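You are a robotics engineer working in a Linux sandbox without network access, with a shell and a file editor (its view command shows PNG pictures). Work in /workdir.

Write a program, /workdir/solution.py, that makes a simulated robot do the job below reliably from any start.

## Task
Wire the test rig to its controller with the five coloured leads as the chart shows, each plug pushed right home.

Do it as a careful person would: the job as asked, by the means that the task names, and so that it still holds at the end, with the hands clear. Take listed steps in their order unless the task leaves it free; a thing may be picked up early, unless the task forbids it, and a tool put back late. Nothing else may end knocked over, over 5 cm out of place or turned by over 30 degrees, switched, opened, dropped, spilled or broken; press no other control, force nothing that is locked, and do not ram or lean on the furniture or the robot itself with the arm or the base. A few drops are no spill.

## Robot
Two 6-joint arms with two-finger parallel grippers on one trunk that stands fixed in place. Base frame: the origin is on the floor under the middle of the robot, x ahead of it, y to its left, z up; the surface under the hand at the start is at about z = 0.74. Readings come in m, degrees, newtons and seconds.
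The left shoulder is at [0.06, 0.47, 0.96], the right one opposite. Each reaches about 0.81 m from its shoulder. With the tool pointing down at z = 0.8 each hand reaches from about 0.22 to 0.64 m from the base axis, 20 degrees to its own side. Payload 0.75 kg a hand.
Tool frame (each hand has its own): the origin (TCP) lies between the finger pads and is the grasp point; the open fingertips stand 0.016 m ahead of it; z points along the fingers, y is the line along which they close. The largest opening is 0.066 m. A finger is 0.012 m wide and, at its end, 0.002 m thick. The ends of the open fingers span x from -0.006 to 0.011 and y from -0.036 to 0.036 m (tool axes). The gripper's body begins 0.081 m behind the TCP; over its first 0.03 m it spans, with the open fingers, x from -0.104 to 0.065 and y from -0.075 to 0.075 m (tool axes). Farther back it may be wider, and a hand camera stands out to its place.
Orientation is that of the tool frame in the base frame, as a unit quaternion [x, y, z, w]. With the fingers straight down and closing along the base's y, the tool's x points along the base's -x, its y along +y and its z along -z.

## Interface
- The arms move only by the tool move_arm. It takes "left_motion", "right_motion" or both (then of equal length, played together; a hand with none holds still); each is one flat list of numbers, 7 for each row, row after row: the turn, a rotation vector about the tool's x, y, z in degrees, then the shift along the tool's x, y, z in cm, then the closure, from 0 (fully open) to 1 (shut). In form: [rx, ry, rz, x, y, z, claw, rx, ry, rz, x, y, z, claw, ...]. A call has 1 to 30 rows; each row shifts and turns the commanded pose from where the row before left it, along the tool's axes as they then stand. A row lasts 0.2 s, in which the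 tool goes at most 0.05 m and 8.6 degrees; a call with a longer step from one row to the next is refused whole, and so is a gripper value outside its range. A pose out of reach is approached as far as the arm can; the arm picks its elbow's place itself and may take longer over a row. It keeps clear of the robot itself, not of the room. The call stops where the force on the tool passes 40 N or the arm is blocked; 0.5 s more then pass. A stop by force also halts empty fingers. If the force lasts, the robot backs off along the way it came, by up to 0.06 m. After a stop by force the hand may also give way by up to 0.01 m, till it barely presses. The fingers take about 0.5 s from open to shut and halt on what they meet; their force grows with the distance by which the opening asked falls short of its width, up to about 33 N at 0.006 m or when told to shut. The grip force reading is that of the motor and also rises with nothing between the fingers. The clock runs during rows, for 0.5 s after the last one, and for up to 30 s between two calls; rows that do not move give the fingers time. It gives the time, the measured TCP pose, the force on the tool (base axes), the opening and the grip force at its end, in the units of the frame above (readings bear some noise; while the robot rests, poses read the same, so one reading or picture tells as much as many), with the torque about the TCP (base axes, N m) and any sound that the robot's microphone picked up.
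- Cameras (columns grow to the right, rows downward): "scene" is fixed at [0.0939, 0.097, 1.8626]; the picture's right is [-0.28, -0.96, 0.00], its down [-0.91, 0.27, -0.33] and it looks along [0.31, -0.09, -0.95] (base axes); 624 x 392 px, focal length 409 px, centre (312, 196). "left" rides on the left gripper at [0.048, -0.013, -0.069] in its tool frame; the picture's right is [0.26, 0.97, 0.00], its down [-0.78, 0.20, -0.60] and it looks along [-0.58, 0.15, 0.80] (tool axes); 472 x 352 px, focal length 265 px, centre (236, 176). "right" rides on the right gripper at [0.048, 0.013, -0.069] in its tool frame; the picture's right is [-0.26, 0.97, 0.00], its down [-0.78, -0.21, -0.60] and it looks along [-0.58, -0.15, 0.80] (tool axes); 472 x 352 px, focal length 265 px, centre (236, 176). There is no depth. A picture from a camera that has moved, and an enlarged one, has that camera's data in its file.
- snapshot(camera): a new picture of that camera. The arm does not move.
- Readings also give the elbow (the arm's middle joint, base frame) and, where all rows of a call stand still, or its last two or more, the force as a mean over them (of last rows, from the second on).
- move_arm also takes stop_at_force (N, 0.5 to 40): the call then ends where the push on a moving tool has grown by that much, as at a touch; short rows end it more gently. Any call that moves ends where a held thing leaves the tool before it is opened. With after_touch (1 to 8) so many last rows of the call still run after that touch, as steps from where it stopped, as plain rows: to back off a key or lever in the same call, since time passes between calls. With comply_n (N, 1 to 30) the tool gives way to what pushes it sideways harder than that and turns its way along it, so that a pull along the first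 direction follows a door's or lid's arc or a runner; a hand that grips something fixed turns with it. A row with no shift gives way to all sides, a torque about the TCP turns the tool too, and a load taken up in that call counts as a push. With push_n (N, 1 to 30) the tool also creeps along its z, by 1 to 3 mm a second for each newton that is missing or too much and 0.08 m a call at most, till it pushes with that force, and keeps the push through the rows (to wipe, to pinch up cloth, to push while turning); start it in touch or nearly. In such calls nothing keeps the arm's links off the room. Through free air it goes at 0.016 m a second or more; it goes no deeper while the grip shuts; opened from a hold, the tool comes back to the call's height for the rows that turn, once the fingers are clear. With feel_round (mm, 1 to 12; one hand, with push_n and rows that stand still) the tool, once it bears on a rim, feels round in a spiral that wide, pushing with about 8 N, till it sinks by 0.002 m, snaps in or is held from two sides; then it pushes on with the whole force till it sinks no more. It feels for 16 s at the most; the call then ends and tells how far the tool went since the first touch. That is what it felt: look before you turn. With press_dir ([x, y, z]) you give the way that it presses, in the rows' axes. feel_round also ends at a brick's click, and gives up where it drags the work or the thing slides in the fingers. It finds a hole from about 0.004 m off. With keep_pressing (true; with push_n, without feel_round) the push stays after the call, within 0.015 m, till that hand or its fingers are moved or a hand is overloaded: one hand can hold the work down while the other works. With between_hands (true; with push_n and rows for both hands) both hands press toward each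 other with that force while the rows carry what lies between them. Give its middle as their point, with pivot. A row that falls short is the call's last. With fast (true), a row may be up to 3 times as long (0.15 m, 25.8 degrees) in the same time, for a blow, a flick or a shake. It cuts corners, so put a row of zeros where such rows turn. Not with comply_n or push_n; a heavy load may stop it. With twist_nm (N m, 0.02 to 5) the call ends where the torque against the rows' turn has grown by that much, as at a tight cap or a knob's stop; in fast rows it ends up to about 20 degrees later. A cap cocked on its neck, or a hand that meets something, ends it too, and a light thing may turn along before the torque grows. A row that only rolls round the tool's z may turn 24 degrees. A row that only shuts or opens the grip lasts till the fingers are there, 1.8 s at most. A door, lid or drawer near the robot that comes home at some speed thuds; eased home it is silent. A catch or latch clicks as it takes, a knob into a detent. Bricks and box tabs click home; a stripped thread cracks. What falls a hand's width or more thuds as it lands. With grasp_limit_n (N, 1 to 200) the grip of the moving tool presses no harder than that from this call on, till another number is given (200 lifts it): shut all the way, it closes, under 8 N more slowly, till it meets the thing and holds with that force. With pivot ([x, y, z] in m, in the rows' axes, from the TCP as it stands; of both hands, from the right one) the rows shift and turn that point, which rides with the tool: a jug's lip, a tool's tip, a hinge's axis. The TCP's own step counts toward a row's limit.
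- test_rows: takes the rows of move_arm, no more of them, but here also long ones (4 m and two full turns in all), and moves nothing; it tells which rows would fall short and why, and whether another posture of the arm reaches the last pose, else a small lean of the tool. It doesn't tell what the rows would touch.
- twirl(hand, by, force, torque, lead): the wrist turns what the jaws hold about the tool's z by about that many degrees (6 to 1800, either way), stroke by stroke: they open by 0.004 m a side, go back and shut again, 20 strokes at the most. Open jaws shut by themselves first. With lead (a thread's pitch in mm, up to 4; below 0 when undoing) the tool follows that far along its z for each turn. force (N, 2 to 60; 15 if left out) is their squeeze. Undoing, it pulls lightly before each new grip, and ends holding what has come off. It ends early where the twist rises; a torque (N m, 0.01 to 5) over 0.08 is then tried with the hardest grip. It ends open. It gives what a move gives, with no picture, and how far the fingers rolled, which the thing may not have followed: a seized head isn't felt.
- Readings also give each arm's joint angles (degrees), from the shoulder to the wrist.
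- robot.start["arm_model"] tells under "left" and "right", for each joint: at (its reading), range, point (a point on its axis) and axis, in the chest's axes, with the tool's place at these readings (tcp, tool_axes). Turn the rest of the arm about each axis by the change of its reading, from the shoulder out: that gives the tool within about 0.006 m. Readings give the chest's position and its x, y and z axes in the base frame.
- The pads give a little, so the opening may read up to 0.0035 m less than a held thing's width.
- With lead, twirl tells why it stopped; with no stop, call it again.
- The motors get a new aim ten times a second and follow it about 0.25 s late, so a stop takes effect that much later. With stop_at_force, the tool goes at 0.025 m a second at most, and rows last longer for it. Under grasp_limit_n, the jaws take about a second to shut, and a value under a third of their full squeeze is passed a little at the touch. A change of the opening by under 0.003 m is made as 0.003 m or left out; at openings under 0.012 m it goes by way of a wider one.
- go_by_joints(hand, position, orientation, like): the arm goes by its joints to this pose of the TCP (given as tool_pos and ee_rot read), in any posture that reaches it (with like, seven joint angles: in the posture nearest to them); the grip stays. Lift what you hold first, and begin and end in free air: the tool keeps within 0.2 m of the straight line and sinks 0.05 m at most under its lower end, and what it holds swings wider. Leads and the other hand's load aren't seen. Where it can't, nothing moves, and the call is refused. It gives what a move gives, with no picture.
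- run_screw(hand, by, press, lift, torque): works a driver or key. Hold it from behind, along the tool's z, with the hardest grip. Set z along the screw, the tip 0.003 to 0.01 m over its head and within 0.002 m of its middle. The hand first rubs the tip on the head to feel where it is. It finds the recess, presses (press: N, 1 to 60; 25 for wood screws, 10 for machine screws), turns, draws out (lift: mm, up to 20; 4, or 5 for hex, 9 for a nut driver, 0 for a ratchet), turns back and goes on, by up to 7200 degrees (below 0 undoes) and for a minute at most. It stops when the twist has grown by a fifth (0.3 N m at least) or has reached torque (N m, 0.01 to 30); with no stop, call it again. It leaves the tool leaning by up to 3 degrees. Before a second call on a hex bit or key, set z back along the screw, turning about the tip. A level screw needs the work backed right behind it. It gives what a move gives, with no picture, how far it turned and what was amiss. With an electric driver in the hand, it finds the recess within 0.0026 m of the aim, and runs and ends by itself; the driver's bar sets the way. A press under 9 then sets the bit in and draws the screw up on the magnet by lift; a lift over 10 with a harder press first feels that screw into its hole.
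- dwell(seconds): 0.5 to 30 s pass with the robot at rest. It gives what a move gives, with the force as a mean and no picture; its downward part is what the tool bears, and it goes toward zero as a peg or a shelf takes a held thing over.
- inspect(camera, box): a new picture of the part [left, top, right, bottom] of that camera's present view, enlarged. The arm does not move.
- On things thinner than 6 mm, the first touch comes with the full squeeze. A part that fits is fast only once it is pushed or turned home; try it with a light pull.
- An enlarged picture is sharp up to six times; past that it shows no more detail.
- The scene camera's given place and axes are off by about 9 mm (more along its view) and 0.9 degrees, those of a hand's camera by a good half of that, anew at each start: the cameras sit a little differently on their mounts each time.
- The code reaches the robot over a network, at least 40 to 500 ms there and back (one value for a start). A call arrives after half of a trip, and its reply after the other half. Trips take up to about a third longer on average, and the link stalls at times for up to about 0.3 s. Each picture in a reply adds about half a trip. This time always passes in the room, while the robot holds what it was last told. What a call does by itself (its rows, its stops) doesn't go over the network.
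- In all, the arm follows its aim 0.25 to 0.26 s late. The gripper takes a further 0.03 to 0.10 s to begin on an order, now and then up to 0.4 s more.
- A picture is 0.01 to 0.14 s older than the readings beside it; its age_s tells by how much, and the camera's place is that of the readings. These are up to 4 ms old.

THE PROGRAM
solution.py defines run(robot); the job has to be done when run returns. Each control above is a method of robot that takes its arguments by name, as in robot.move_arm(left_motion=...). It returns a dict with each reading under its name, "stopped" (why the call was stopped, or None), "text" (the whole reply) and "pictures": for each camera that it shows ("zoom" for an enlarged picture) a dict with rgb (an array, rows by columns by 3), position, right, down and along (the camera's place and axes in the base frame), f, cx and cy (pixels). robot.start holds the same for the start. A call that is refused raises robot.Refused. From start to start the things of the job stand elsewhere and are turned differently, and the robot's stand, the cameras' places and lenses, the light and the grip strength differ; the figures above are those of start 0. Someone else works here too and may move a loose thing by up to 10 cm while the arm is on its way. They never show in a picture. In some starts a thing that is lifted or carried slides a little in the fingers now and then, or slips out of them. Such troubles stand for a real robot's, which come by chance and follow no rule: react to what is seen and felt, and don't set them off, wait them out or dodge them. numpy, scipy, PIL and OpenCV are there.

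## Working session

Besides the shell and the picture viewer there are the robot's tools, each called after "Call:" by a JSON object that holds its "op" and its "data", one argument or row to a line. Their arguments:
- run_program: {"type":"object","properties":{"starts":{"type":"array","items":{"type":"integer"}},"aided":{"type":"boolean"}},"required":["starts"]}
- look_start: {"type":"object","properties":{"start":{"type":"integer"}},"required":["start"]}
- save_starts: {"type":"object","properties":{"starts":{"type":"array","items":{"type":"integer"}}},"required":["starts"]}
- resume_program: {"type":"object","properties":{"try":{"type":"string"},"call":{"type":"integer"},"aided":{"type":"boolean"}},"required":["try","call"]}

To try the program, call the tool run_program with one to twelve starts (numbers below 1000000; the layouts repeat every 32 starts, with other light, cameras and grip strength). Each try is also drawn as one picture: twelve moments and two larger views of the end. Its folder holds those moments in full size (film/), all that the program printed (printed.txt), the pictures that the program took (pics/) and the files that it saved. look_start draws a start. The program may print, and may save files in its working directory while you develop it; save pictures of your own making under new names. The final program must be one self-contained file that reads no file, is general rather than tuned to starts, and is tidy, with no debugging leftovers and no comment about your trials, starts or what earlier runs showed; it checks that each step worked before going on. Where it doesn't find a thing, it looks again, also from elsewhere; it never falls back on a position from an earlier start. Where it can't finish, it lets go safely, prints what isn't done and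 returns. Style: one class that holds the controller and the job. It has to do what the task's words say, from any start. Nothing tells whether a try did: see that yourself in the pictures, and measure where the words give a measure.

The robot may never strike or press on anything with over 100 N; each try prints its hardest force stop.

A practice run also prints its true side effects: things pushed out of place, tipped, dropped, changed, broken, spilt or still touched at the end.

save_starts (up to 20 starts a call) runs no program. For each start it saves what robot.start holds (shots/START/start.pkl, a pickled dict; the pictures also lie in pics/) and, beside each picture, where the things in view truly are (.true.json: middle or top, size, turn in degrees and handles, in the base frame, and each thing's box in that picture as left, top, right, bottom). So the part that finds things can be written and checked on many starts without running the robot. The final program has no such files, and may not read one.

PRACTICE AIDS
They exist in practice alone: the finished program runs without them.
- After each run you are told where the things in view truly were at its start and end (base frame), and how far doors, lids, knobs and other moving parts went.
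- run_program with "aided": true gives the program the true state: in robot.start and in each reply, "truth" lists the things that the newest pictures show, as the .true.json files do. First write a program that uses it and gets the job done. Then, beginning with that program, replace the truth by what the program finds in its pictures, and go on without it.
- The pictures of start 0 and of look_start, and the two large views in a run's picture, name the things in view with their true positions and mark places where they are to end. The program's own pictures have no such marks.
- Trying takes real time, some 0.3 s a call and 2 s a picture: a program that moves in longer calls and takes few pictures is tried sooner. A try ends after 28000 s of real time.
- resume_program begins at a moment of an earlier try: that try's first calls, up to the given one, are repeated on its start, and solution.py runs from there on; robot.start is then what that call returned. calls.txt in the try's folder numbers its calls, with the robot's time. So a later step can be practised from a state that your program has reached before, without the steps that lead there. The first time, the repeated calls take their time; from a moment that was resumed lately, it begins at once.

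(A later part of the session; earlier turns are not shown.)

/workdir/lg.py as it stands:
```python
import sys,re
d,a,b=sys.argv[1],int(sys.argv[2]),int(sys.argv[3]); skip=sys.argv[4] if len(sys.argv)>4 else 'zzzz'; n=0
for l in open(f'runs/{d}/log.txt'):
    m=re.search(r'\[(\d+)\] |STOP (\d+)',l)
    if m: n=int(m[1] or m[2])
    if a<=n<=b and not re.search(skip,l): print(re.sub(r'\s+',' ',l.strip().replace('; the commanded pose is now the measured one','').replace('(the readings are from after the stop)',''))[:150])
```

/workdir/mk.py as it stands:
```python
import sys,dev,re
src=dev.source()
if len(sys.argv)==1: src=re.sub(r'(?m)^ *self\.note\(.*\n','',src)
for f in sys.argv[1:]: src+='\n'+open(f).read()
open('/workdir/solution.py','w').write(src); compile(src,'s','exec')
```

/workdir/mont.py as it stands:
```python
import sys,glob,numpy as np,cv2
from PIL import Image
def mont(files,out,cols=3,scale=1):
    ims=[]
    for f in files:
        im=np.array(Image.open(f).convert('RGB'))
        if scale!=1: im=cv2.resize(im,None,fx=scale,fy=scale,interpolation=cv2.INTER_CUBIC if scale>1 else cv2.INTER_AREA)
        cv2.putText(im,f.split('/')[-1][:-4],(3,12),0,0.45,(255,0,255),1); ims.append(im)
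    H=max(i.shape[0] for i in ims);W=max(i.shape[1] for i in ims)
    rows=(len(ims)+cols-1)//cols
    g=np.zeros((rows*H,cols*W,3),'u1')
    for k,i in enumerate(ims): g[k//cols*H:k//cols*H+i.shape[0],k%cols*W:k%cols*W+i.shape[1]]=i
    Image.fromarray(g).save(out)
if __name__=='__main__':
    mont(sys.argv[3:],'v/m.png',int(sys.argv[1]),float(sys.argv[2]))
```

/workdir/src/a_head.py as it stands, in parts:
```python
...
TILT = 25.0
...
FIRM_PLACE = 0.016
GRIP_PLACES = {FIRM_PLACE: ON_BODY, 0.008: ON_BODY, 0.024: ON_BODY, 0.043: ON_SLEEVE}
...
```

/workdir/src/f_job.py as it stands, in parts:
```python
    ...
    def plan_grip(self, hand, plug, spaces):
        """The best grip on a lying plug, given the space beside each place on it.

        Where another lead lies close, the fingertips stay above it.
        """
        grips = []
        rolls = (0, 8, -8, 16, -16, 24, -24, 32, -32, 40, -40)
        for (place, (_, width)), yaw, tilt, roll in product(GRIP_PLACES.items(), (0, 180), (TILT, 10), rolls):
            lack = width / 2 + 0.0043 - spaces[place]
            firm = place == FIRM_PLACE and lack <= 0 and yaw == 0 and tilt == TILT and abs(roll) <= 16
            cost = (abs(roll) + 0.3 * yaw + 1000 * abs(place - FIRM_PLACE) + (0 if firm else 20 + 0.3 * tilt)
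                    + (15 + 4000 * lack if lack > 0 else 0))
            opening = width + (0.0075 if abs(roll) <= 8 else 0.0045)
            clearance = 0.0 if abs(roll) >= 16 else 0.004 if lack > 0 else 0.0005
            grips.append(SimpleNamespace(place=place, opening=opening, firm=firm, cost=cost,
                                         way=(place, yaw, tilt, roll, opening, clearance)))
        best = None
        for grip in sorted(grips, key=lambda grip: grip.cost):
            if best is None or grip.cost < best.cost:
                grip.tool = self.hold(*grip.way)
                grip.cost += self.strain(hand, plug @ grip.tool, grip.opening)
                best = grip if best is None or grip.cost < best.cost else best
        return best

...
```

```bash
cd /workdir; python3 - <<'E'
f=open('src/f_job.py').read()
f=f.replace('''        rolls = (0, 8, -8, 16, -16, 24, -24, 32, -32, 40, -40)
        for (place, (_, width)), yaw, tilt, roll in product(GRIP_PLACES.items(), (0, 180), (TILT, 10), rolls):
''','''        ways = product(GRIP_PLACES.items(), (0, 10, -10, 180), (TILT, 10, -10), range(-40, 41, 8))
        for (place, (_, width)), yaw, tilt, roll in ways:
''')
f=f.replace('''            cost = (abs(roll) + 0.3 * yaw + 1000 * abs(place - FIRM_PLACE) + (0 if firm else 20 + 0.3 * tilt)
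                    + (15 + 4000 * lack if lack > 0 else 0))
            opening = width + (0.0075 if abs(roll) <= 8 else 0.0045)
''','''            cost = (abs(roll) + min(abs(yaw), 20) + 1000 * abs(place - FIRM_PLACE)
                    + (0 if firm else 22 + 0.3 * abs(tilt - 10)) + (15 + 4000 * lack if lack > 0 else 0))
            opening = width + (0.0075 if abs(roll) <= 8 else 0.0045) + 0.002 * (abs(yaw) == 10)
''')
open('src/f_job.py','w').write(f)
E
(python3 mock.py $(seq 0 15) > /tmp/a.txt 2>&1 & python3 mock.py $(seq 16 31) > /tmp/b.txt 2>&1; wait); cat /tmp/a.txt /tmp/b.txt | sed "s/np.float64//g; s/[()',]//g; s/ calls [0-9]*//; s/\.0 / /g; s/spot \[[^]]*\]//g" | grep -v '\[\] $' | grep -v -E '^(2|4|10|19|22|25|26|28|29|30|31) ' | cut -c1-230 | head -70
```

```text
1 0.545 -0.17 t 380 cpu 7 red blu yel gre bla [r blue 0 -10 0 28  -85 r yellow 0 -10 40 68  -89 r green 0 25 24 50.5  -86] 
    BAD right lay room 1.5 [0.484 -0.231 0.775]
5 0.545 -0.17 t 328 cpu 4 red blu yel bla gre [r red 0 10 32 58.2  -60] 
7 0.545 -0.12 t 329 cpu 3 red blu gre yel bla [r green 0 -10 24 52  -60] 
    BAD right lay room 1.6 [0.481 -0.157 0.775]
8 0.545 -0.17 t 334 cpu 3 blu yel gre red bla [r yellow 180 25 0 46.5  -87] 
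9 0.545 -0.17 t 342 cpu 6 red yel blu gre bla [r red 10 10 32 64  -60 r yellow 10 25 24 60.5  -88] 
missing 11 green
12 0.495 -0.17 t 351 cpu 6 blu red yel gre bla [r yellow 10 25 24 60.5  -83 l black 0 10 24 46  90 r black 0 10 -24 46  -90] 
14 0.495 -0.28 t 327 cpu 5 yel gre blu red bla [r red 10 25 24 69.3  -86] 
16 0.495 -0.22 t 348 cpu 6 red blu yel gre bla [r red 10 25 24 60.5  -83 l black 0 10 24 46  89 r black 0 10 -32 54  -91] 
17 0.545 -0.17 t 341 cpu 3 red yel blu bla gre [l yellow 0 -10 -16 44  89 r yellow 0 10 24 46  -91] 
21 0.495 -0.22 t 348 cpu 3 yel blu red gre bla [r blue 0 -10 0 28  -82 l black 0 10 24 46  90 r black 0 10 -16 38  -90] 
24 0.495 -0.12 t 367 cpu 7 blu gre yel red bla [l yellow 0 -10 -16 44  89 r yellow 10 25 24 68.5  -91 l red 0 25 -16 50.5  83 r black 0 10 -24 46  -91] 
27 0.545 -0.12 t 341 cpu 3 red bla blu yel gre [r red 0 -10 0 28  -80 r yellow 0 10 32 54  -60] 
```

```bash
cd /workdir; python3 mk.py rec.py
```

```text
(no output)
```

Call:
{"op": "run_program", "data": {
  "starts": [0,1,14,37,2,9]
}}

```text
start 0: the program ran to its end; ended at 420 s after 342 calls; force stops 9, the hardest at 40 N; side effects: none; picture: runs/021_start0/film.png
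truly, at the start (base frame, m): red lead middle [0.388, 0.094, 0.743]; red plug middle [0.4, 0.445, 0.748], turned -1.0 degrees; red plug middle [0.376, -0.256, 0.748], turned -1.0 degrees; black lead middle [0.284, -0.011, 0.743]; black plug middle [0.303, 0.315, 0.748], turned -2.0 degrees; black plug middle [0.265, -0.337, 0.748], turned -2.0 degrees; yellow lead middle [0.448, -0.063, 0.745]; yellow plug middle [0.45, 0.261, 0.748], turned 2.0 degrees; yellow plug middle [0.445, -0.387, 0.748], turned 179.0 degrees; green lead middle [0.367, -0.096, 0.743]; green plug middle [0.363, 0.264, 0.748], turned 2.0 degrees; green plug middle [0.374, -0.456, 0.748], turned 2.0 degrees; blue lead middle [0.451, -0.089, 0.743]; blue plug middle [0.49, 0.245, 0.748], turned -6.0 degrees; blue plug middle [0.407, -0.421, 0.748], turned 177.0 degrees
truly, at the end (base frame, m): red lead middle [0.4, 0.159, 0.759]; red plug middle [0.531, 0.41, 0.79], turned -90.0 degrees; red plug middle [0.531, -0.035, 0.79], turned -93.0 degrees; black lead middle [0.403, 0.126, 0.763]; black plug middle [0.531, 0.345, 0.79], turned -102.0 degrees; black plug middle [0.531, -0.095, 0.79], turned -95.0 degrees; yellow lead middle [0.426, 0.006, 0.759]; yellow plug middle [0.529, 0.255, 0.79], turned -102.0 degrees; yellow plug middle [0.529, -0.235, 0.79], turned 70.0 degrees; green lead middle [0.39, -0.044, 0.758]; green plug middle [0.529, 0.18, 0.79], turned -88.0 degrees; green plug middle [0.529, -0.295, 0.79], turned -15.0 degrees; blue lead middle [0.47, -0.047, 0.759]; blue plug middle [0.529, 0.105, 0.791], turned 103.0 degrees; blue plug middle [0.529, -0.175, 0.79], turned -90.0 degrees

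gaps [0.8, 0.1, 0.8, 0.7, 0.7, 0.8, 0.2, 0.7, 0.7, 0.7] real 666

start 1: the program ran to its end; ended at 553 s after 411 calls; force stops 9, the hardest at 40 N; side effects: none; picture: runs/021_start1/film.png
truly, at the start (base frame, m): red lead middle [0.389, -0.031, 0.743]; red plug middle [0.363, 0.319, 0.748], turned 5.0 degrees; red plug middle [0.414, -0.381, 0.748], turned 5.0 degrees; black lead middle [0.277, 0.003, 0.743]; black plug middle [0.297, 0.329, 0.748], turned -3.0 degrees; black plug middle [0.257, -0.323, 0.748], turned -3.0 degrees; yellow lead middle [0.505, 0.01, 0.743]; yellow plug middle [0.512, 0.334, 0.748], turned 0.0 degrees; yellow plug middle [0.519, -0.312, 0.748], turned 12.0 degrees; green lead middle [0.466, 0.12, 0.743]; green plug middle [0.435, 0.479, 0.748], turned 5.0 degrees; green plug middle [0.491, -0.24, 0.748], turned -7.0 degrees; blue lead middle [0.465, -0.058, 0.743]; blue plug middle [0.434, 0.276, 0.748], turned 7.0 degrees; blue plug middle [0.496, -0.392, 0.748], turned 6.0 degrees
truly, at the end (base frame, m): red lead middle [0.402, 0.165, 0.76]; red plug middle [0.531, 0.41, 0.79], turned -90.0 degrees; red plug middle [0.531, -0.035, 0.79], turned -92.0 degrees; black lead middle [0.408, 0.123, 0.761]; black plug middle [0.531, 0.345, 0.79], turned 89.0 degrees; black plug middle [0.531, -0.095, 0.79], turned 96.0 degrees; yellow lead middle [0.422, 0.012, 0.759]; yellow plug middle [0.529, 0.255, 0.79], turned -87.0 degrees; yellow plug middle [0.529, -0.234, 0.789], turned 98.0 degrees; green lead middle [0.416, -0.022, 0.757]; green plug middle [0.529, 0.18, 0.79], turned -97.0 degrees; green plug middle [0.529, -0.295, 0.79], turned 90.0 degrees; blue lead middle [0.378, -0.046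, 0.759]; blue plug middle [0.529, 0.105, 0.79], turned -61.0 degrees; blue plug middle [0.529, -0.176, 0.79], turned 92.0 degrees

gaps [0.4, -0.6, 0.8, 0.7, 0.6, 0.9, 0.3, 0.8, 1.3, 0.5] real 922

start 14: the program ran to its end; ended at 483 s after 341 calls; force stops 3, the hardest at 40 N; side effects: none; picture: runs/021_start14/film.png
truly, at the start (base frame, m): red lead middle [0.442, 0.071, 0.744]; red plug middle [0.415, 0.42, 0.748], turned 4.0 degrees; red plug middle [0.467, -0.279, 0.748], turned 3.0 degrees; black lead middle [0.282, -0.159, 0.743]; black plug middle [0.231, 0.163, 0.748], turned 10.0 degrees; black plug middle [0.334, -0.48, 0.748], turned 10.0 degrees; yellow lead middle [0.442, -0.143, 0.743]; yellow plug middle [0.463, 0.179, 0.748], turned 0.0 degrees; yellow plug middle [0.429, -0.464, 0.748], turned -1.0 degrees; green lead middle [0.31, -0.044, 0.743]; green plug middle [0.327, 0.316, 0.748], turned -2.0 degrees; green plug middle [0.295, -0.403, 0.748], turned 1.0 degrees; blue lead middle [0.402, -0.067, 0.743]; blue plug middle [0.44, 0.267, 0.748], turned -7.0 degrees; blue plug middle [0.365, -0.402, 0.748], turned -5.0 degrees
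truly, at the end (base frame, m): red lead middle [0.404, 0.076, 0.756]; red plug middle [0.481, 0.31, 0.79], turned -99.0 degrees; red plug middle [0.481, -0.135, 0.79], turned 90.0 degrees; black lead middle [0.352, 0.028, 0.763]; black plug middle [0.481, 0.245, 0.79], turned -90.0 degrees; black plug middle [0.481, -0.195, 0.79], turned 93.0 degrees; yellow lead middle [0.376, -0.094, 0.76]; yellow plug middle [0.479, 0.155, 0.79], turned 90.0 degrees; yellow plug middle [0.479, -0.335, 0.79], turned 86.0 degrees; green lead middle [0.341, -0.144, 0.757]; green plug middle [0.479, 0.08, 0.79], turned -94.0 degrees; green plug middle [0.479, -0.395, 0.79], turned -91.0 degrees; blue lead middle [0.324, -0.108, 0.758]; blue plug middle [0.479, 0.005, 0.79], turned -96.0 degrees; blue plug middle [0.479, -0.275, 0.79], turned 87.0 degrees

gaps [0.6, 0.9, 0.9, 0.5, 0.4, 0.6, 0.1, 0.5, 1.0, 0.1] real 748

start 37: the program ran to its end; ended at 667 s after 472 calls; force stops 7, the hardest at 40 N; side effects: none; picture: runs/021_start37/film.png
truly, at the start (base frame, m): red lead middle [0.464, 0.115, 0.743]; red plug middle [0.422, 0.459, 0.748], turned 5.0 degrees; red plug middle [0.514, -0.221, 0.748], turned -6.0 degrees; black lead middle [0.329, -0.09, 0.744]; black plug middle [0.273, 0.23, 0.748], turned 5.0 degrees; black plug middle [0.374, -0.411, 0.748], turned 9.0 degrees; yellow lead middle [0.505, -0.011, 0.744]; yellow plug middle [0.453, 0.292, 0.748], turned 34.0 degrees; yellow plug middle [0.49, -0.327, 0.748], turned -173.0 degrees; green lead middle [0.307, 0.034, 0.743]; green plug middle [0.334, 0.391, 0.748], turned -3.0 degrees; green plug middle [0.273, -0.324, 0.748], turned -4.0 degrees; blue lead middle [0.426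, -0.013, 0.743]; blue plug middle [0.4, 0.322, 0.748], turned 5.0 degrees; blue plug middle [0.451, -0.348, 0.748], turned 5.0 degrees
truly, at the end (base frame, m): red lead middle [0.436, 0.185, 0.758]; red plug middle [0.531, 0.41, 0.79], turned -89.0 degrees; red plug middle [0.531, -0.035, 0.79], turned -90.0 degrees; black lead middle [0.405, 0.12, 0.759]; black plug middle [0.531, 0.345, 0.79], turned -90.0 degrees; black plug middle [0.531, -0.095, 0.79], turned -33.0 degrees; yellow lead middle [0.425, 0.01, 0.76]; yellow plug middle [0.529, 0.255, 0.79], turned -104.0 degrees; yellow plug middle [0.529, -0.235, 0.791], turned 77.0 degrees; green lead middle [0.387, -0.048, 0.758]; green plug middle [0.529, 0.18, 0.79], turned -90.0 degrees; green plug middle [0.529, -0.295, 0.79], turned 1.0 degrees; blue lead middle [0.394, 0.009, 0.761]; blue plug middle [0.529, 0.105, 0.79], turned -89.0 degrees; blue plug middle [0.529, -0.175, 0.79], turned -167.0 degrees
right hand, red lead: the plug looks different from each side
right hand, red lead: the plug looks different from each side
right hand, red lead: the plug looks different from each side
right hand, red lead: the plug looks different from each side
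gaps [0.8, -0.0, 0.7, 0.7, 0.7, 1.0, -0.1, 0.7, 0.6, 0.7] real 982

start 2: the program ran to its end; ended at 1222 s after 994 calls; force stops 2, the hardest at 40 N; side effects: none; picture: runs/021_start2/film.png
truly, at the start (base frame, m): red lead middle [0.385, 0.029, 0.743]; red plug middle [0.424, 0.378, 0.748], turned -5.0 degrees; red plug middle [0.346, -0.319, 0.748], turned -5.0 degrees; black lead middle [0.218, -0.062, 0.743]; black plug middle [0.225, 0.264, 0.748], turned 0.0 degrees; black plug middle [0.211, -0.388, 0.748], turned 0.0 degrees; yellow lead middle [0.427, -0.025, 0.743]; yellow plug middle [0.437, 0.299, 0.748], turned -1.0 degrees; yellow plug middle [0.418, -0.349, 0.748], turned -1.0 degrees; green lead middle [0.274, -0.064, 0.743]; green plug middle [0.277, 0.296, 0.748], turned 0.0 degrees; green plug middle [0.271, -0.425, 0.748], turned -12.0 degrees; blue lead middle [0.298, -0.176, 0.743]; blue plug middle [0.361, 0.154, 0.748], turned -10.0 degrees; blue plug middle [0.234, -0.506, 0.748], turned -10.0 degrees
truly, at the end (base frame, m): red lead middle [0.336, 0.088, 0.757]; red plug middle [0.481, 0.31, 0.79], turned 91.0 degrees; red plug middle [0.481, -0.135, 0.79], turned 91.0 degrees; black lead middle [0.297, 0.017, 0.753]; black plug middle [0.481, 0.245, 0.79], turned -92.0 degrees; black plug middle [0.212, -0.293, 0.748], turned 175.0 degrees; yellow lead middle [0.378, -0.089, 0.759]; yellow plug middle [0.479, 0.155, 0.79], turned 90.0 degrees; yellow plug middle [0.479, -0.335, 0.79], turned 85.0 degrees; green lead middle [0.337, -0.154, 0.759]; green plug middle [0.479, 0.08, 0.79], turned -88.0 degrees; green plug middle [0.479, -0.396, 0.791], turned -84.0 degrees; blue lead middle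 [0.324, -0.154, 0.758]; blue plug middle [0.479, 0.005, 0.79], turned -88.0 degrees; blue plug middle [0.479, -0.275, 0.79], turned -94.0 degrees
right hand, black lead: the plug is not where it was seen
left hand, black lead: the plug cannot be gripped firmly
left hand, black lead: the plug cannot be gripped firmly
right hand, black lead: the plug is not where it was seen
right hand, black lead: the plug is not where it was seen
right hand, black lead: the plug is not where it was seen
right hand, black lead: the plug is not where it was seen
right hand, black lead: the plug is not where it was seen
right hand, black lead: the plug is not where it was seen
right hand, black lead: the plug is not where it was seen
right hand, black lead: the socket is empty
right hand, black lead: the plug is not where it was seen
right hand, black lead: the plug is not where it was seen
right hand, black lead: the plug is not where it was seen
right hand, black lead: the plug is not where it was seen
right hand, black lead: the plug is not where it was seen
right hand, black lead: the plug is not where it was seen
right hand, black lead: the plug is not where it was seen
right hand, black lead: the plug is not where it was seen
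right hand, black lead: the plug is not where it was seen
right hand, black lead: the socket is empty
right hand, black lead: the plug is not where it was seen
right hand, black lead: the plug cannot be gripped firmly
right hand, black lead: the plug is not where it was seen
right hand, black lead: the plug is not where it was seen
right hand, black lead: the plug is not where it was seen
right hand, black lead: the plug is not where it was seen
right hand, black lead: the plug is not where it was seen
right hand, black lead: the plug is not where it was seen
right hand, black lead: the plug is not where it was seen
right hand, black lead: the socket is empty
Not done: the black plug is not home in the controller
gaps [0.6, 0.3, 0.6, 0.3, 0.7, 0.9, 0.9, 0.9, 1.2] real 1532

start 9: the program ran to its end; ended at 700 s after 656 calls; force stops 13, the hardest at 40 N; side effects: none; picture: runs/021_start9/film.png
truly, at the start (base frame, m): red lead middle [0.496, 0.155, 0.743]; red plug middle [0.498, 0.491, 0.748], turned 17.0 degrees; red plug middle [0.526, -0.179, 0.748], turned 7.0 degrees; black lead middle [0.316, -0.023, 0.743]; black plug middle [0.354, 0.301, 0.748], turned -6.0 degrees; black plug middle [0.277, -0.348, 0.748], turned -6.0 degrees; yellow lead middle [0.51, 0.057, 0.744]; yellow plug middle [0.486, 0.374, 0.748], turned 1.0 degrees; yellow plug middle [0.512, -0.262, 0.748], turned 6.0 degrees; green lead middle [0.416, 0.165, 0.743]; green plug middle [0.405, 0.525, 0.748], turned 3.0 degrees; green plug middle [0.443, -0.194, 0.748], turned 4.0 degrees; blue lead middle [0.452, -0.018, 0.743]; blue plug middle [0.433, 0.318, 0.748], turned 7.0 degrees; blue plug middle [0.473, -0.353, 0.748], turned 6.0 degrees
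truly, at the end (base frame, m): red lead middle [0.442, 0.18, 0.769]; red plug middle [0.531, 0.41, 0.79], turned -72.0 degrees; red plug middle [0.531, -0.035, 0.79], turned -92.0 degrees; black lead middle [0.414, 0.133, 0.759]; black plug middle [0.531, 0.345, 0.79], turned -65.0 degrees; black plug middle [0.531, -0.095, 0.79], turned 93.0 degrees; yellow lead middle [0.454, -0.022, 0.762]; yellow plug middle [0.529, 0.254, 0.79], turned -90.0 degrees; yellow plug middle [0.529, -0.235, 0.79], turned -91.0 degrees; green lead middle [0.388, -0.059, 0.756]; green plug middle [0.529, 0.18, 0.79], turned -80.0 degrees; green plug middle [0.529, -0.295, 0.79], turned 112.0 degrees; blue lead middle [0.395, -0.01, 0.761]; blue plug middle [0.529, 0.105, 0.791], turned -106.0 degrees; blue plug middle [0.529, -0.175, 0.79], turned 86.0 degrees
left hand, blue lead: the plug is not where it was seen
left hand, blue lead: the plug is not where it was seen
left hand, yellow lead: the socket is empty
right hand, yellow lead: the socket is empty
left hand, yellow lead: the plug has slid too far in the fingers
left hand, yellow lead: the socket is empty
gaps [1.0, 0.5, 1.2, 1.0, 0.6, 0.9, 0.3, 0.7, 0.7, 0.7] real 1636
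```

```bash
cd /workdir; grep -n '^==' runs/021_start2/log.txt | cut -c1-130 | head -14; python3 lg.py 021_start2 0 330 'press|settle|socket|held|inhand' | grep -A45 -m1 '== .*black'
```

```text
4:== [24] t=33.4 yellow ('left', 445.8, 306.9, 89, 'space', 17.0) ('right', 424.7, -364.8, -92, 'space', 67.80000305175781)
48:== [83] t=98.8 blue ('left', 373.2, 163.9, 79, 'space', 35.70000076293945) ('right', 238.3, -521.8, -100, 'space', 66.400001525
91:== [140] t=161.8 red ('left', 435.0, 381.5, 83, 'space', 150.10000610351562) ('right', 351.1, -334.9, -97, 'space', 11.39999961
143:== [208] t=236.3 green ('left', 289.1, 305.0, 81, 'space', 45.099998474121094) ('right', 299.0, -431.3, -85, 'space', 72.30000
189:== [300] t=340.3 black ('right', 173.0, -4.1, -90, 'space', 87.30000305175781)
194:== [339] t=391.8 black ('left', 214.9, 279.1, 83, 'space', 95.5999984741211) ('right', 176.1, -0.2, -78, 'space', 87.800003051
228:== [441] t=503.3 black ('left', 214.4, 280.0, 86, 'space', 94.9000015258789)
262:== [538] t=607.7 black ('left', 216.9, 278.8, 80, 'space', 93.5) ('right', 175.8, -0.6, -78, 'space', 88.69999694824219)
281:== [606] t=694.4 black ('left', 276.2, 257.3, 79, 'space', 34.400001525878906)
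304:== [638] t=730.7 black ('right', 220.1, -306.8, -95, 'space', 68.4000015258789)
310:== [648] t=746.2 black ('right', 220.0, -307.0, -95, 'space', 68.5999984741211)
316:== [658] t=761.7 black ('right', 220.0, -307.0, -95, 'space', 68.5999984741211)
320:== [666] t=775.3 black ('right', 220.1, -306.8, -94, 'space', 68.5)
324:== [674] t=788.6 black ('right', 220.1, -307.1, -94, 'space', 68.5999984741211)
== [300] t=340.3 black ('right', 173.0, -4.1, -90, 'space', 87.30000305175781)
[303] sight [175.4 -1.1 746.2] ypr [-102.6 0.2 7.6] hits 9 43
right hand, black lead: the plug is not where it was seen
[308] loose False {'black': [(238, 270, 82)]}
```

```bash
cd /workdir; python3 lg.py 021_start2 300 680 'press|settle|socket|held|inhand' | cut -c1-125 | head -75; cd runs/021_start2; ls scan*.jpg | head -12 | tr '\n' ' '; cd ../..; python3 mont.py 2 0.55 $(ls runs/021_start2/scan*.jpg | sed -n '1p;4p;5p;7p;8p;12p')
```

```text
[300] loose True {'black': [(173, -4, -90)]}
== [300] t=340.3 black ('right', 173.0, -4.1, -90, 'space', 87.30000305175781)
[303] sight [175.4 -1.1 746.2] ypr [-102.6 0.2 7.6] hits 9 43
right hand, black lead: the plug is not where it was seen
[308] loose False {'black': [(238, 270, 82)]}
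[339] loose True {'black': [(215, 279, 83), (176, 0, -78)]}
== [339] t=391.8 black ('left', 214.9, 279.1, 83, 'space', 95.5999984741211) ('right', 176.1, -0.2, -78, 'space', 87.80000305
[342] sight [220.4 272.1 755.6] ypr [84.6 1.7 4.9] hits 44 8
[342] plan left (0.016, 0, 10, 24, 0.021, 0.0) False 46.0 0.0097
[344] sight [224.8 263.5 761.3] ypr [85.8 2.7 6.3] hits 53 26
[350] gripped left 0.0
[354] sight [228.6 256.8 770.4] ypr [84.1 0.7 8.1] hits 40 16
[354] plan left (0.008, 0, -10, 16, 0.021, 0.0) False 52.0 0.0079
[356] sight [226.8 266.8 768.9] ypr [83.6 -0. 4.5] hits 60 17
[362] gripped left 0.0
[366] sight [228. 254. 772.] ypr [84.7 1. 4.1] hits 40 12
[366] plan left (0.024, 0, -10, 16, 0.021, 0.0) False 52.0 0.0058
[368] sight [226.1 264.1 768. ] ypr [83.7 0.1 1.7] hits 57 15
[375] gripped left 0.0
[379] sight [227.4 250.1 772.3] ypr [84.8 0.5 2.3] hits 35 10
[379] plan left (0.043, 0, 10, 24, 0.013499999999999998, 0.0) False 73.0 0.0138
[381] sight [227.4 250.9 767.5] ypr [84.3 0.1 2.7] hits 43 18
[389] gripped left 0.0
[393] sight [226.5 263.3 773.5] ypr [84.3 0.4 1.5] hits 42 9
[393] plan left (0.016, 0, -10, 16, 0.021, 0.0) False 76.3 0.005
[395] sight [225.6 267.2 768.5] ypr [82.7 -1.8 0.9] hits 59 19
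[403] gripped left 0.0
left hand, black lead: the plug cannot be gripped firmly
[410] loose False {'black': [(238, 270, 83)]}
[441] loose True {'black': [(214, 280, 86)]}
== [441] t=503.3 black ('left', 214.4, 280.0, 86, 'space', 94.9000015258789)
[444] sight [219.4 268.7 755.7] ypr [89.5 2.2 3.3] hits 37 12
[444] plan left (0.016, 0, 10, 24, 0.021, 0.0) False 46.0 0.0132
[446] sight [227. 261.7 762.5] ypr [86.4 3.1 9. ] hits 60 25
[450] gripped left 0.0
[454] sight [225.2 267.6 769.7] ypr [83.9 0. -2.1] hits 45 10
[454] plan left (0.008, 0, 10, 24, 0.021, 0.0) False 54.0 0.0147
[456] sight [226.9 261.5 766.7] ypr [84.9 1.5 3.3] hits 61 25
[463] gripped left 0.0
[467] sight [227.4 254.1 772. ] ypr [84.2 -0.2 2.5] hits 36 13
[467] plan left (0.024, 0, -10, 16, 0.021, 0.0) False 52.0 0.0051
[469] sight [226.5 263. 769.1] ypr [83.5 -0.9 -0. ] hits 55 17
[476] gripped left 0.0
[480] sight [226.8 251.1 771.1] ypr [84.5 0.2 0.3] hits 34 11
[480] plan left (0.043, 0, 10, 24, 0.013499999999999998, 0.0) False 73.0 0.0127
[482] sight [226.8 251.7 766.6] ypr [84.5 0.7 4.1] hits 40 17
[488] gripped left 0.0
[492] sight [226. 264.2 771.8] ypr [83.9 0.2 -0.6] hits 44 10
[492] plan left (0.016, 0, 10, 24, 0.021, 0.0) False 78.2 0.0147
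[494] sight [227. 259.1 768. ] ypr [84.7 1.2 0.8] hits 52 23
[500] gripped left 0.0
left hand, black lead: the plug cannot be gripped firmly
[507] loose False {'black': [(238, 270, 83)]}
[538] loose True {'black': [(217, 279, 80), (176, -1, -78)]}
== [538] t=607.7 black ('left', 216.9, 278.8, 80, 'space', 93.5) ('right', 175.8, -0.6, -78, 'space', 88.69999694824219)
[541] sight [219.7 272.9 754.7] ypr [84. 1.1 6.7] hits 36 17
[541] plan left (0.016, 0, 10, 24, 0.021, 0.0) False 46.0 0.0084
[543] sight [215.4 278.1 747.7] ypr [83.6 -0.4 -3. ] hits 50 19
[551] gripped left 0.0145
[551] spot left [275. 258.1 747.4] 84
[557] sight [277.8 261.4 746.5] ypr [79.4 -0. -0.3] hits 46 1
[557] plan left (0.016, 0, 25.0, 0, 0.024, 0.0005) True 0.0 0.0158
[559] sight [278.5 261.1 747.3] ypr [79.8 -0. -2.4] hits 56 12
[565] gripped left 0.0145
[567] sight [166.6 -2.1 749.1] ypr [-78. 0. -2.2] hits 1 42
right hand, black lead: the plug is not where it was seen
[575] loose False {'black': [(298, 252, 79)]}
[606] loose True {'black': [(276, 257, 79)]}
== [606] t=694.4 black ('left', 276.2, 257.3, 79, 'space', 34.400001525878906)
[609] sight [277. 263.3 745.2] ypr [79.2 -0.5 0.1] hits 31 9
[609] plan left (0.016, 0, 25.0, 8, 0.024, 0.0005) True 8.0 0.0272
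[611] sight [277.9 260.3 747.6] ypr [79.3 0.4 -3.1] hits 52 16
[616] gripped left 0.0145
[617] insert left black
[633] sight [484.7 244.9 789.4] ypr [ 0.7 -0.4 5.3] hits 44 15
scan024.jpg scan083.jpg scan140.jpg scan208.jpg scan269.jpg scan300.jpg scan308.jpg scan339.jpg scan410.jpg scan441.jpg scan507.jpg scan538.jpg 
```

View /workdir/v/m.png

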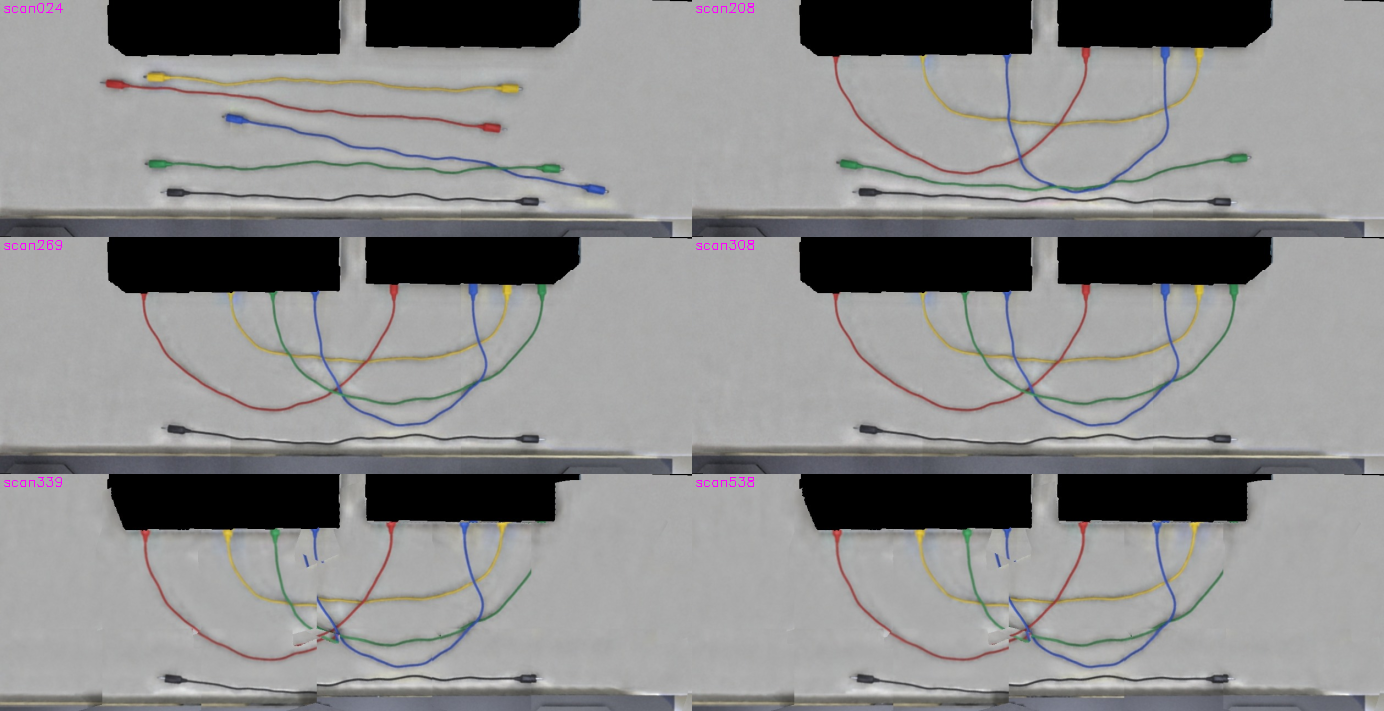

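```bash
cd /workdir; python3 mont.py 4 0.72 runs/021_start2/o{342,344,354,356,543,611}_*sight.jpg $(ls runs/021_start2/o64[0-9]_*sight.jpg | head -2); python3 lg.py 021_start2 638 700 'press|settle|socket|held|inhand' | cut -c1-125 | head -12
```

```text
[638] loose False {'black': [(220, -307, -95)]}
== [638] t=730.7 black ('right', 220.1, -306.8, -95, 'space', 68.4000015258789)
[641] sight [ 222. -292.8 759.2] ypr [-101.7 1.6 -0.4] hits 32 17
[641] plan right (0.016, 0, 25.0, -16, 0.021, 0.0) True 16.0 0.0105
[643] sight [ 223.6 -286.6 759.8] ypr [-103.1 4.4 2.6] hits 30 32
right hand, black lead: the plug is not where it was seen
[648] loose False {'black': [(220, -307, -95)]}
== [648] t=746.2 black ('right', 220.0, -307.0, -95, 'space', 68.5999984741211)
[651] sight [ 221.6 -293.2 759.3] ypr [-102.9 1.8 -1. ] hits 32 17
[651] plan right (0.016, 0, 25.0, -16, 0.021, 0.0) True 16.0 0.0109
[653] sight [ 222.6 -288.5 758.9] ypr [-103.2 3. 2.8] hits 35 28
right hand, black lead: the plug is not where it was seen
```

View /workdir/v/m.png

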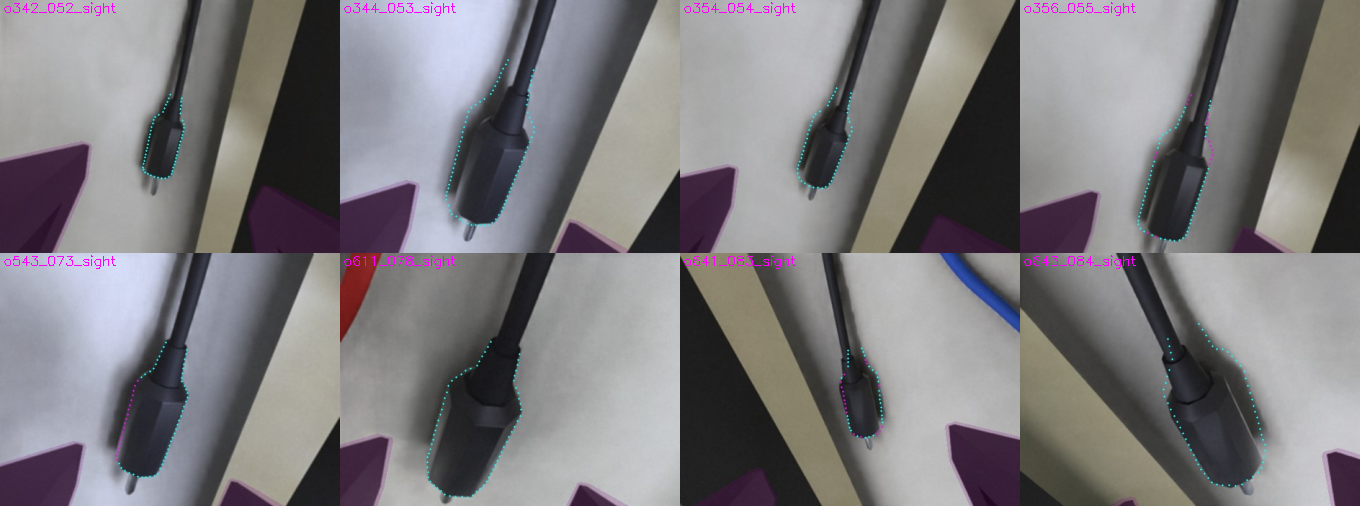

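```bash
cd /workdir; ls runs/021_start2/pics | head -8; ls runs/021_start2/pics | wc -l; cat runs/021_start2/pics/$(ls runs/021_start2/pics | grep zoom.json | sed -n 30p) | tr -d ' \n' | cut -c1-500; echo; sed -n '340,344p' runs/021_start2/calls.txt; python3 lg.py 021_start37 0 330 'press|settle|socket|held|inhand' | grep -B9 -m2 'different' | cut -c1-140;  python3 lg.py 021_start9 0 700 'press|settle|socket |held|inhand' | grep -B4 'not where' | cut -c1-140
```

```text
000_left.json
000_left.png
000_right.json
000_right.png
000_scene.json
000_scene.png
002_scene.json
002_scene.png
662
{"position":[0.3996,0.2312,0.9457],"right":[-0.2269,0.9726,-0.0511],"down":[0.6667,0.1934,0.7198],"along":[0.71,0.1292,-0.6924],"f":646.9,"cx":207.9,"cy":430.2,"age_s":0.118}

340 393.8 s move_arm
341 398.7 s move_arm
342 398.8 s inspect
343 400.6 s move_arm
344 400.7 s inspect
[26] loose False {'red': [(423, 473, 93), (514, -237, -98)], 'black': [(375, -430, -82), (273, 246, 93)], 'yellow': [(446, 307, 122), (493, 
== [26] t=36.2 red ('left', 423.2, 473.3, 93, 'space', 94.69999694824219) ('right', 513.6, -236.5, -98, 'space', 37.5)
[29] sight [422.6 475. 746.3] ypr [93.6 -0.1 -1.9] hits 40 0
[29] plan left (0.016, 0, 25.0, 0, 0.024, 0.0005) True 0.0 0.0426
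[31] sight [422.8 473.1 746.8] ypr [93.8 1.5 -5. ] hits 62 0
[35] gripped left 0.0146
[37] sight [ 516.5 -233.2 747.5] ypr [-97.8 -0.4 -1.7] hits 41 1
[39] sight [ 516.6 -234.5 746.7] ypr [-97.1 1.3 -5.9] hits 50 0
[42] sight [ 516.6 -232.6 747.2] ypr [-97.5 -0.2 -2.1] hits 42 1
right hand, red lead: the plug looks different from each side
[50] loose False {'red': [(422, 474, 93), (513, -236, -97)], 'black': [(375, -430, -82), (273, 246, 93)], 'yellow': [(446, 307, 122), (493, 
== [50] t=87.4 red ('left', 422.4, 474.3, 93, 'space', 94.5999984741211) ('right', 513.4, -236.2, -97, 'space', 37.20000076293945)
[53] sight [421.9 475.8 745.9] ypr [93.9 0.2 -2.2] hits 40 0
[53] plan left (0.016, 0, 25.0, 0, 0.024, 0.0005) True 0.0 0.043
[55] sight [422.2 473.9 747.3] ypr [94.3 1.6 -4.7] hits 62 0
[59] gripped left 0.0146
[61] sight [ 516.9 -232.9 747.5] ypr [-97.6 -0.3 -1.9] hits 42 1
[64] sight [ 516.7 -234.2 747.1] ypr [-97. 1.3 -4.4] hits 51 0
[67] sight [ 516.8 -232.5 747.8] ypr [-97.6 -0.1 -1.8] hits 43 1
right hand, red lead: the plug looks different from each side
[263] seat right yellow 0.8
[269] loose False {'green': [(403, 535, 90), (437, -216, -78)], 'blue': [(466, -369, -85), (433, 342, 81)]}
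== [269] t=293.5 blue ('left', 433.3, 342.4, 81, 'space', 7.199999809265137) ('right', 465.9, -368.7, -85, 'space', 125.0999984741211)
[272] sight [429.5 344.2 746. ] ypr [80.4 -0.1 3.7] hits 17 28
left hand, blue lead: the plug is not where it was seen
[277] loose False {'green': [(436, -216, -79), (403, 535, 90)], 'blue': [(466, -369, -85), (433, 342, 81)]}
== [277] t=305.2 blue ('left', 433.4, 342.4, 81, 'space', 7.099999904632568) ('right', 465.8, -368.7, -85, 'space', 125.0999984741211)
[280] sight [429.1 343.2 746.6] ypr [80.8 -0.5 6.8] hits 17 28
left hand, blue lead: the plug is not where it was seen
```

```bash
cd /workdir; python3 lg.py 021_start9 0 700 'press|settle|socket \[|held|inhand|loose|sight' | cut -c1-135 | sed -n '1,200p' | grep -v -E 'gripped (left|right) 0.014|True 0.0|insert' | cut -c1-118 | head -80
```

```text
survey right 11 [-0.6 -0.6 0.5 3.3 0.7 -0.2] [ 539.4 -162.6 740.2] -0.31
survey left 22 [-0.7 -0.2 0.2 3.1 -2.8 3.5] [553.1 251.9 739.9] 0.24
== [26] t=34.9 red ('left', 493.0, 508.7, 105, 'space', 84.19999694824219) ('right', 524.3, -189.3, -72, 'space', 22.7
[31] plan left (0.016, 0, -10, -8, 0.024, 0.0005) False 36.0 0.0123
[38] spot left [457.1 478.5 747.4] 100
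[55] plan right (0.016, 0, 10, 32, 0.021, 0.0) False 54.0 0.0055
[61] spot right [ 451.4 -140.8 747.4] -60
STOP 88 stopped in row 1 (left hand): the force on the tool passed its limit at 40 N 
[92] seat left red 2.9
[109] seat left red 0.8
STOP 121 stopped in row 1 (right hand): the force on the tool passed its limit at 40 N 
[125] seat right red 0.7
== [131] t=146.5 black ('left', 352.7, 320.2, 83, 'space', 71.0999984741211) ('right', 265.4, -356.2, -97, 'space', 18
STOP 159 stopped in row 1 (left hand): the force on the tool passed its limit at 40 N 
[163] seat left black 0.2
STOP 175 stopped in row 2 (right hand): the force on the tool passed its limit at 40 N 
[179] seat right black -0.0
== [185] t=205.1 yellow ('left', 483.4, 401.0, 93, 'space', 13.899999618530273) ('right', 506.3, -274.9, -85, 'space',
[188] plan left (0.016, 0, 10, -16, 0.021, 0.0) False 40.3 0.0048
[196] spot left [465.1 402.9 747.4] 60
[213] plan right (0.016, 10, 25.0, 24, 0.023, 0.0) False 60.5 0.0092
[219] gripped right 0.015
[219] spot right [ 411.4 -231.1 747.4] -60
STOP 243 stopped in row 1 (left hand): the force on the tool passed its limit at 40 N 
[247] seat left yellow 0.6
STOP 259 stopped in row 1 (right hand): the force on the tool passed its limit at 40 N 
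[263] seat right yellow 0.8
== [269] t=293.5 blue ('left', 433.3, 342.4, 81, 'space', 7.199999809265137) ('right', 465.9, -368.7, -85, 'space', 12
left hand, blue lead: the plug is not where it was seen
== [277] t=305.2 blue ('left', 433.4, 342.4, 81, 'space', 7.099999904632568) ('right', 465.8, -368.7, -85, 'space', 12
left hand, blue lead: the plug is not where it was seen
== [285] t=316.6 green ('left', 403.5, 535.3, 90, 'space', 12.0) ('right', 436.7, -215.7, -78, 'space', 15.10000038146
[288] plan left (0.024, 0, 10, 0, 0.024, 0.0005) False 30.0 0.0556
[294] spot left [409.1 520.9 747.4] 91
STOP 324 stopped in row 3 (left hand): the force on the tool passed its limit at 40 N 
STOP 335 stopped in row 1 (left hand): the force on the tool passed its limit at 40 N 
[339] seat left green 1.1
STOP 351 stopped in row 2 (right hand): the force on the tool passed its limit at 40 N 
STOP 365 stopped in row 1 (right hand): the force on the tool passed its limit at 40 N 
[369] seat right green 0.6
== [375] t=408.9 blue ('left', 428.1, 335.6, 92, 'space', 7.300000190734863) ('right', 466.0, -369.0, -85, 'space', 55
[378] plan left (0.043, 0, 10, 0, 0.0165, 0.0005) False 49.0 0.0261
[388] gripped left 0.0057
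[388] spot left [409.1 322.1 747.4] 91
[402] plan right (0.016, 0, 25.0, 8, 0.024, 0.0005) True 8.0 0.0111
STOP 421 stopped in row 1 (left hand): the force on the tool passed its limit at 40 N 
[425] seat left blue 0.5
STOP 437 stopped in row 1 (right hand): the force on the tool passed its limit at 40 N 
[441] seat right blue 0.5
[444] finalcheck
[447] seat left red 1.0
[449] seat left black 0.3
[453] seat left yellow None
left hand, yellow lead: the socket is empty
[455] seat left green 0.9
[457] seat left blue 0.6
[461] seat right red 0.7
[463] seat right black -0.0
[465] seat right blue 0.5
[469] seat right yellow None
right hand, yellow lead: the socket is empty
[471] seat right green 0.8
== [476] t=512.4 yellow ('left', 480.6, 231.9, 17, 'space', 11.199999809265137) ('right', 522.0, -254.4, -5, 'space', 
[479] plan left (0.008, 0, 10, 0, 0.024, 0.0005) False 30.0 0.0071
[485] spot left [417.1 204.2 747.4] 50
[499] gripped left 0.015
STOP 522 stopped in row 2 (left hand): the force on the tool passed its limit at 40 N 
left hand, yellow lead: the plug has slid too far in the fingers
[542] seat right yellow 0.7
[542] putback left yellow
[542] spot left [417.1 208.3 747.4] 50
== [553] t=593.0 yellow ('left', 406.6, 209.2, 25, 'space', 9.699999809265137)
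[556] plan left (0.016, 0, 10, 0, 0.024, 0.004) False 48.5 0.0801
[562] gripped left 0.015
[562] spot left [433.1 208. 747.4] 50
[597] seat left yellow None
left hand, yellow lead: the socket is empty
== [602] t=640.7 yellow ('left', 521.3, 243.6, 6, 'space', 19.200000762939453)
[629] seat left yellow 1.2
[631] finalcheck
```

```bash
cd /workdir; python3 mont.py 2 0.5 $(ls runs/021_start9/scan*.jpg | sed -n '1,4p;7,10p'); cp v/m.png v/m2.png
```

```text
(no output)
```

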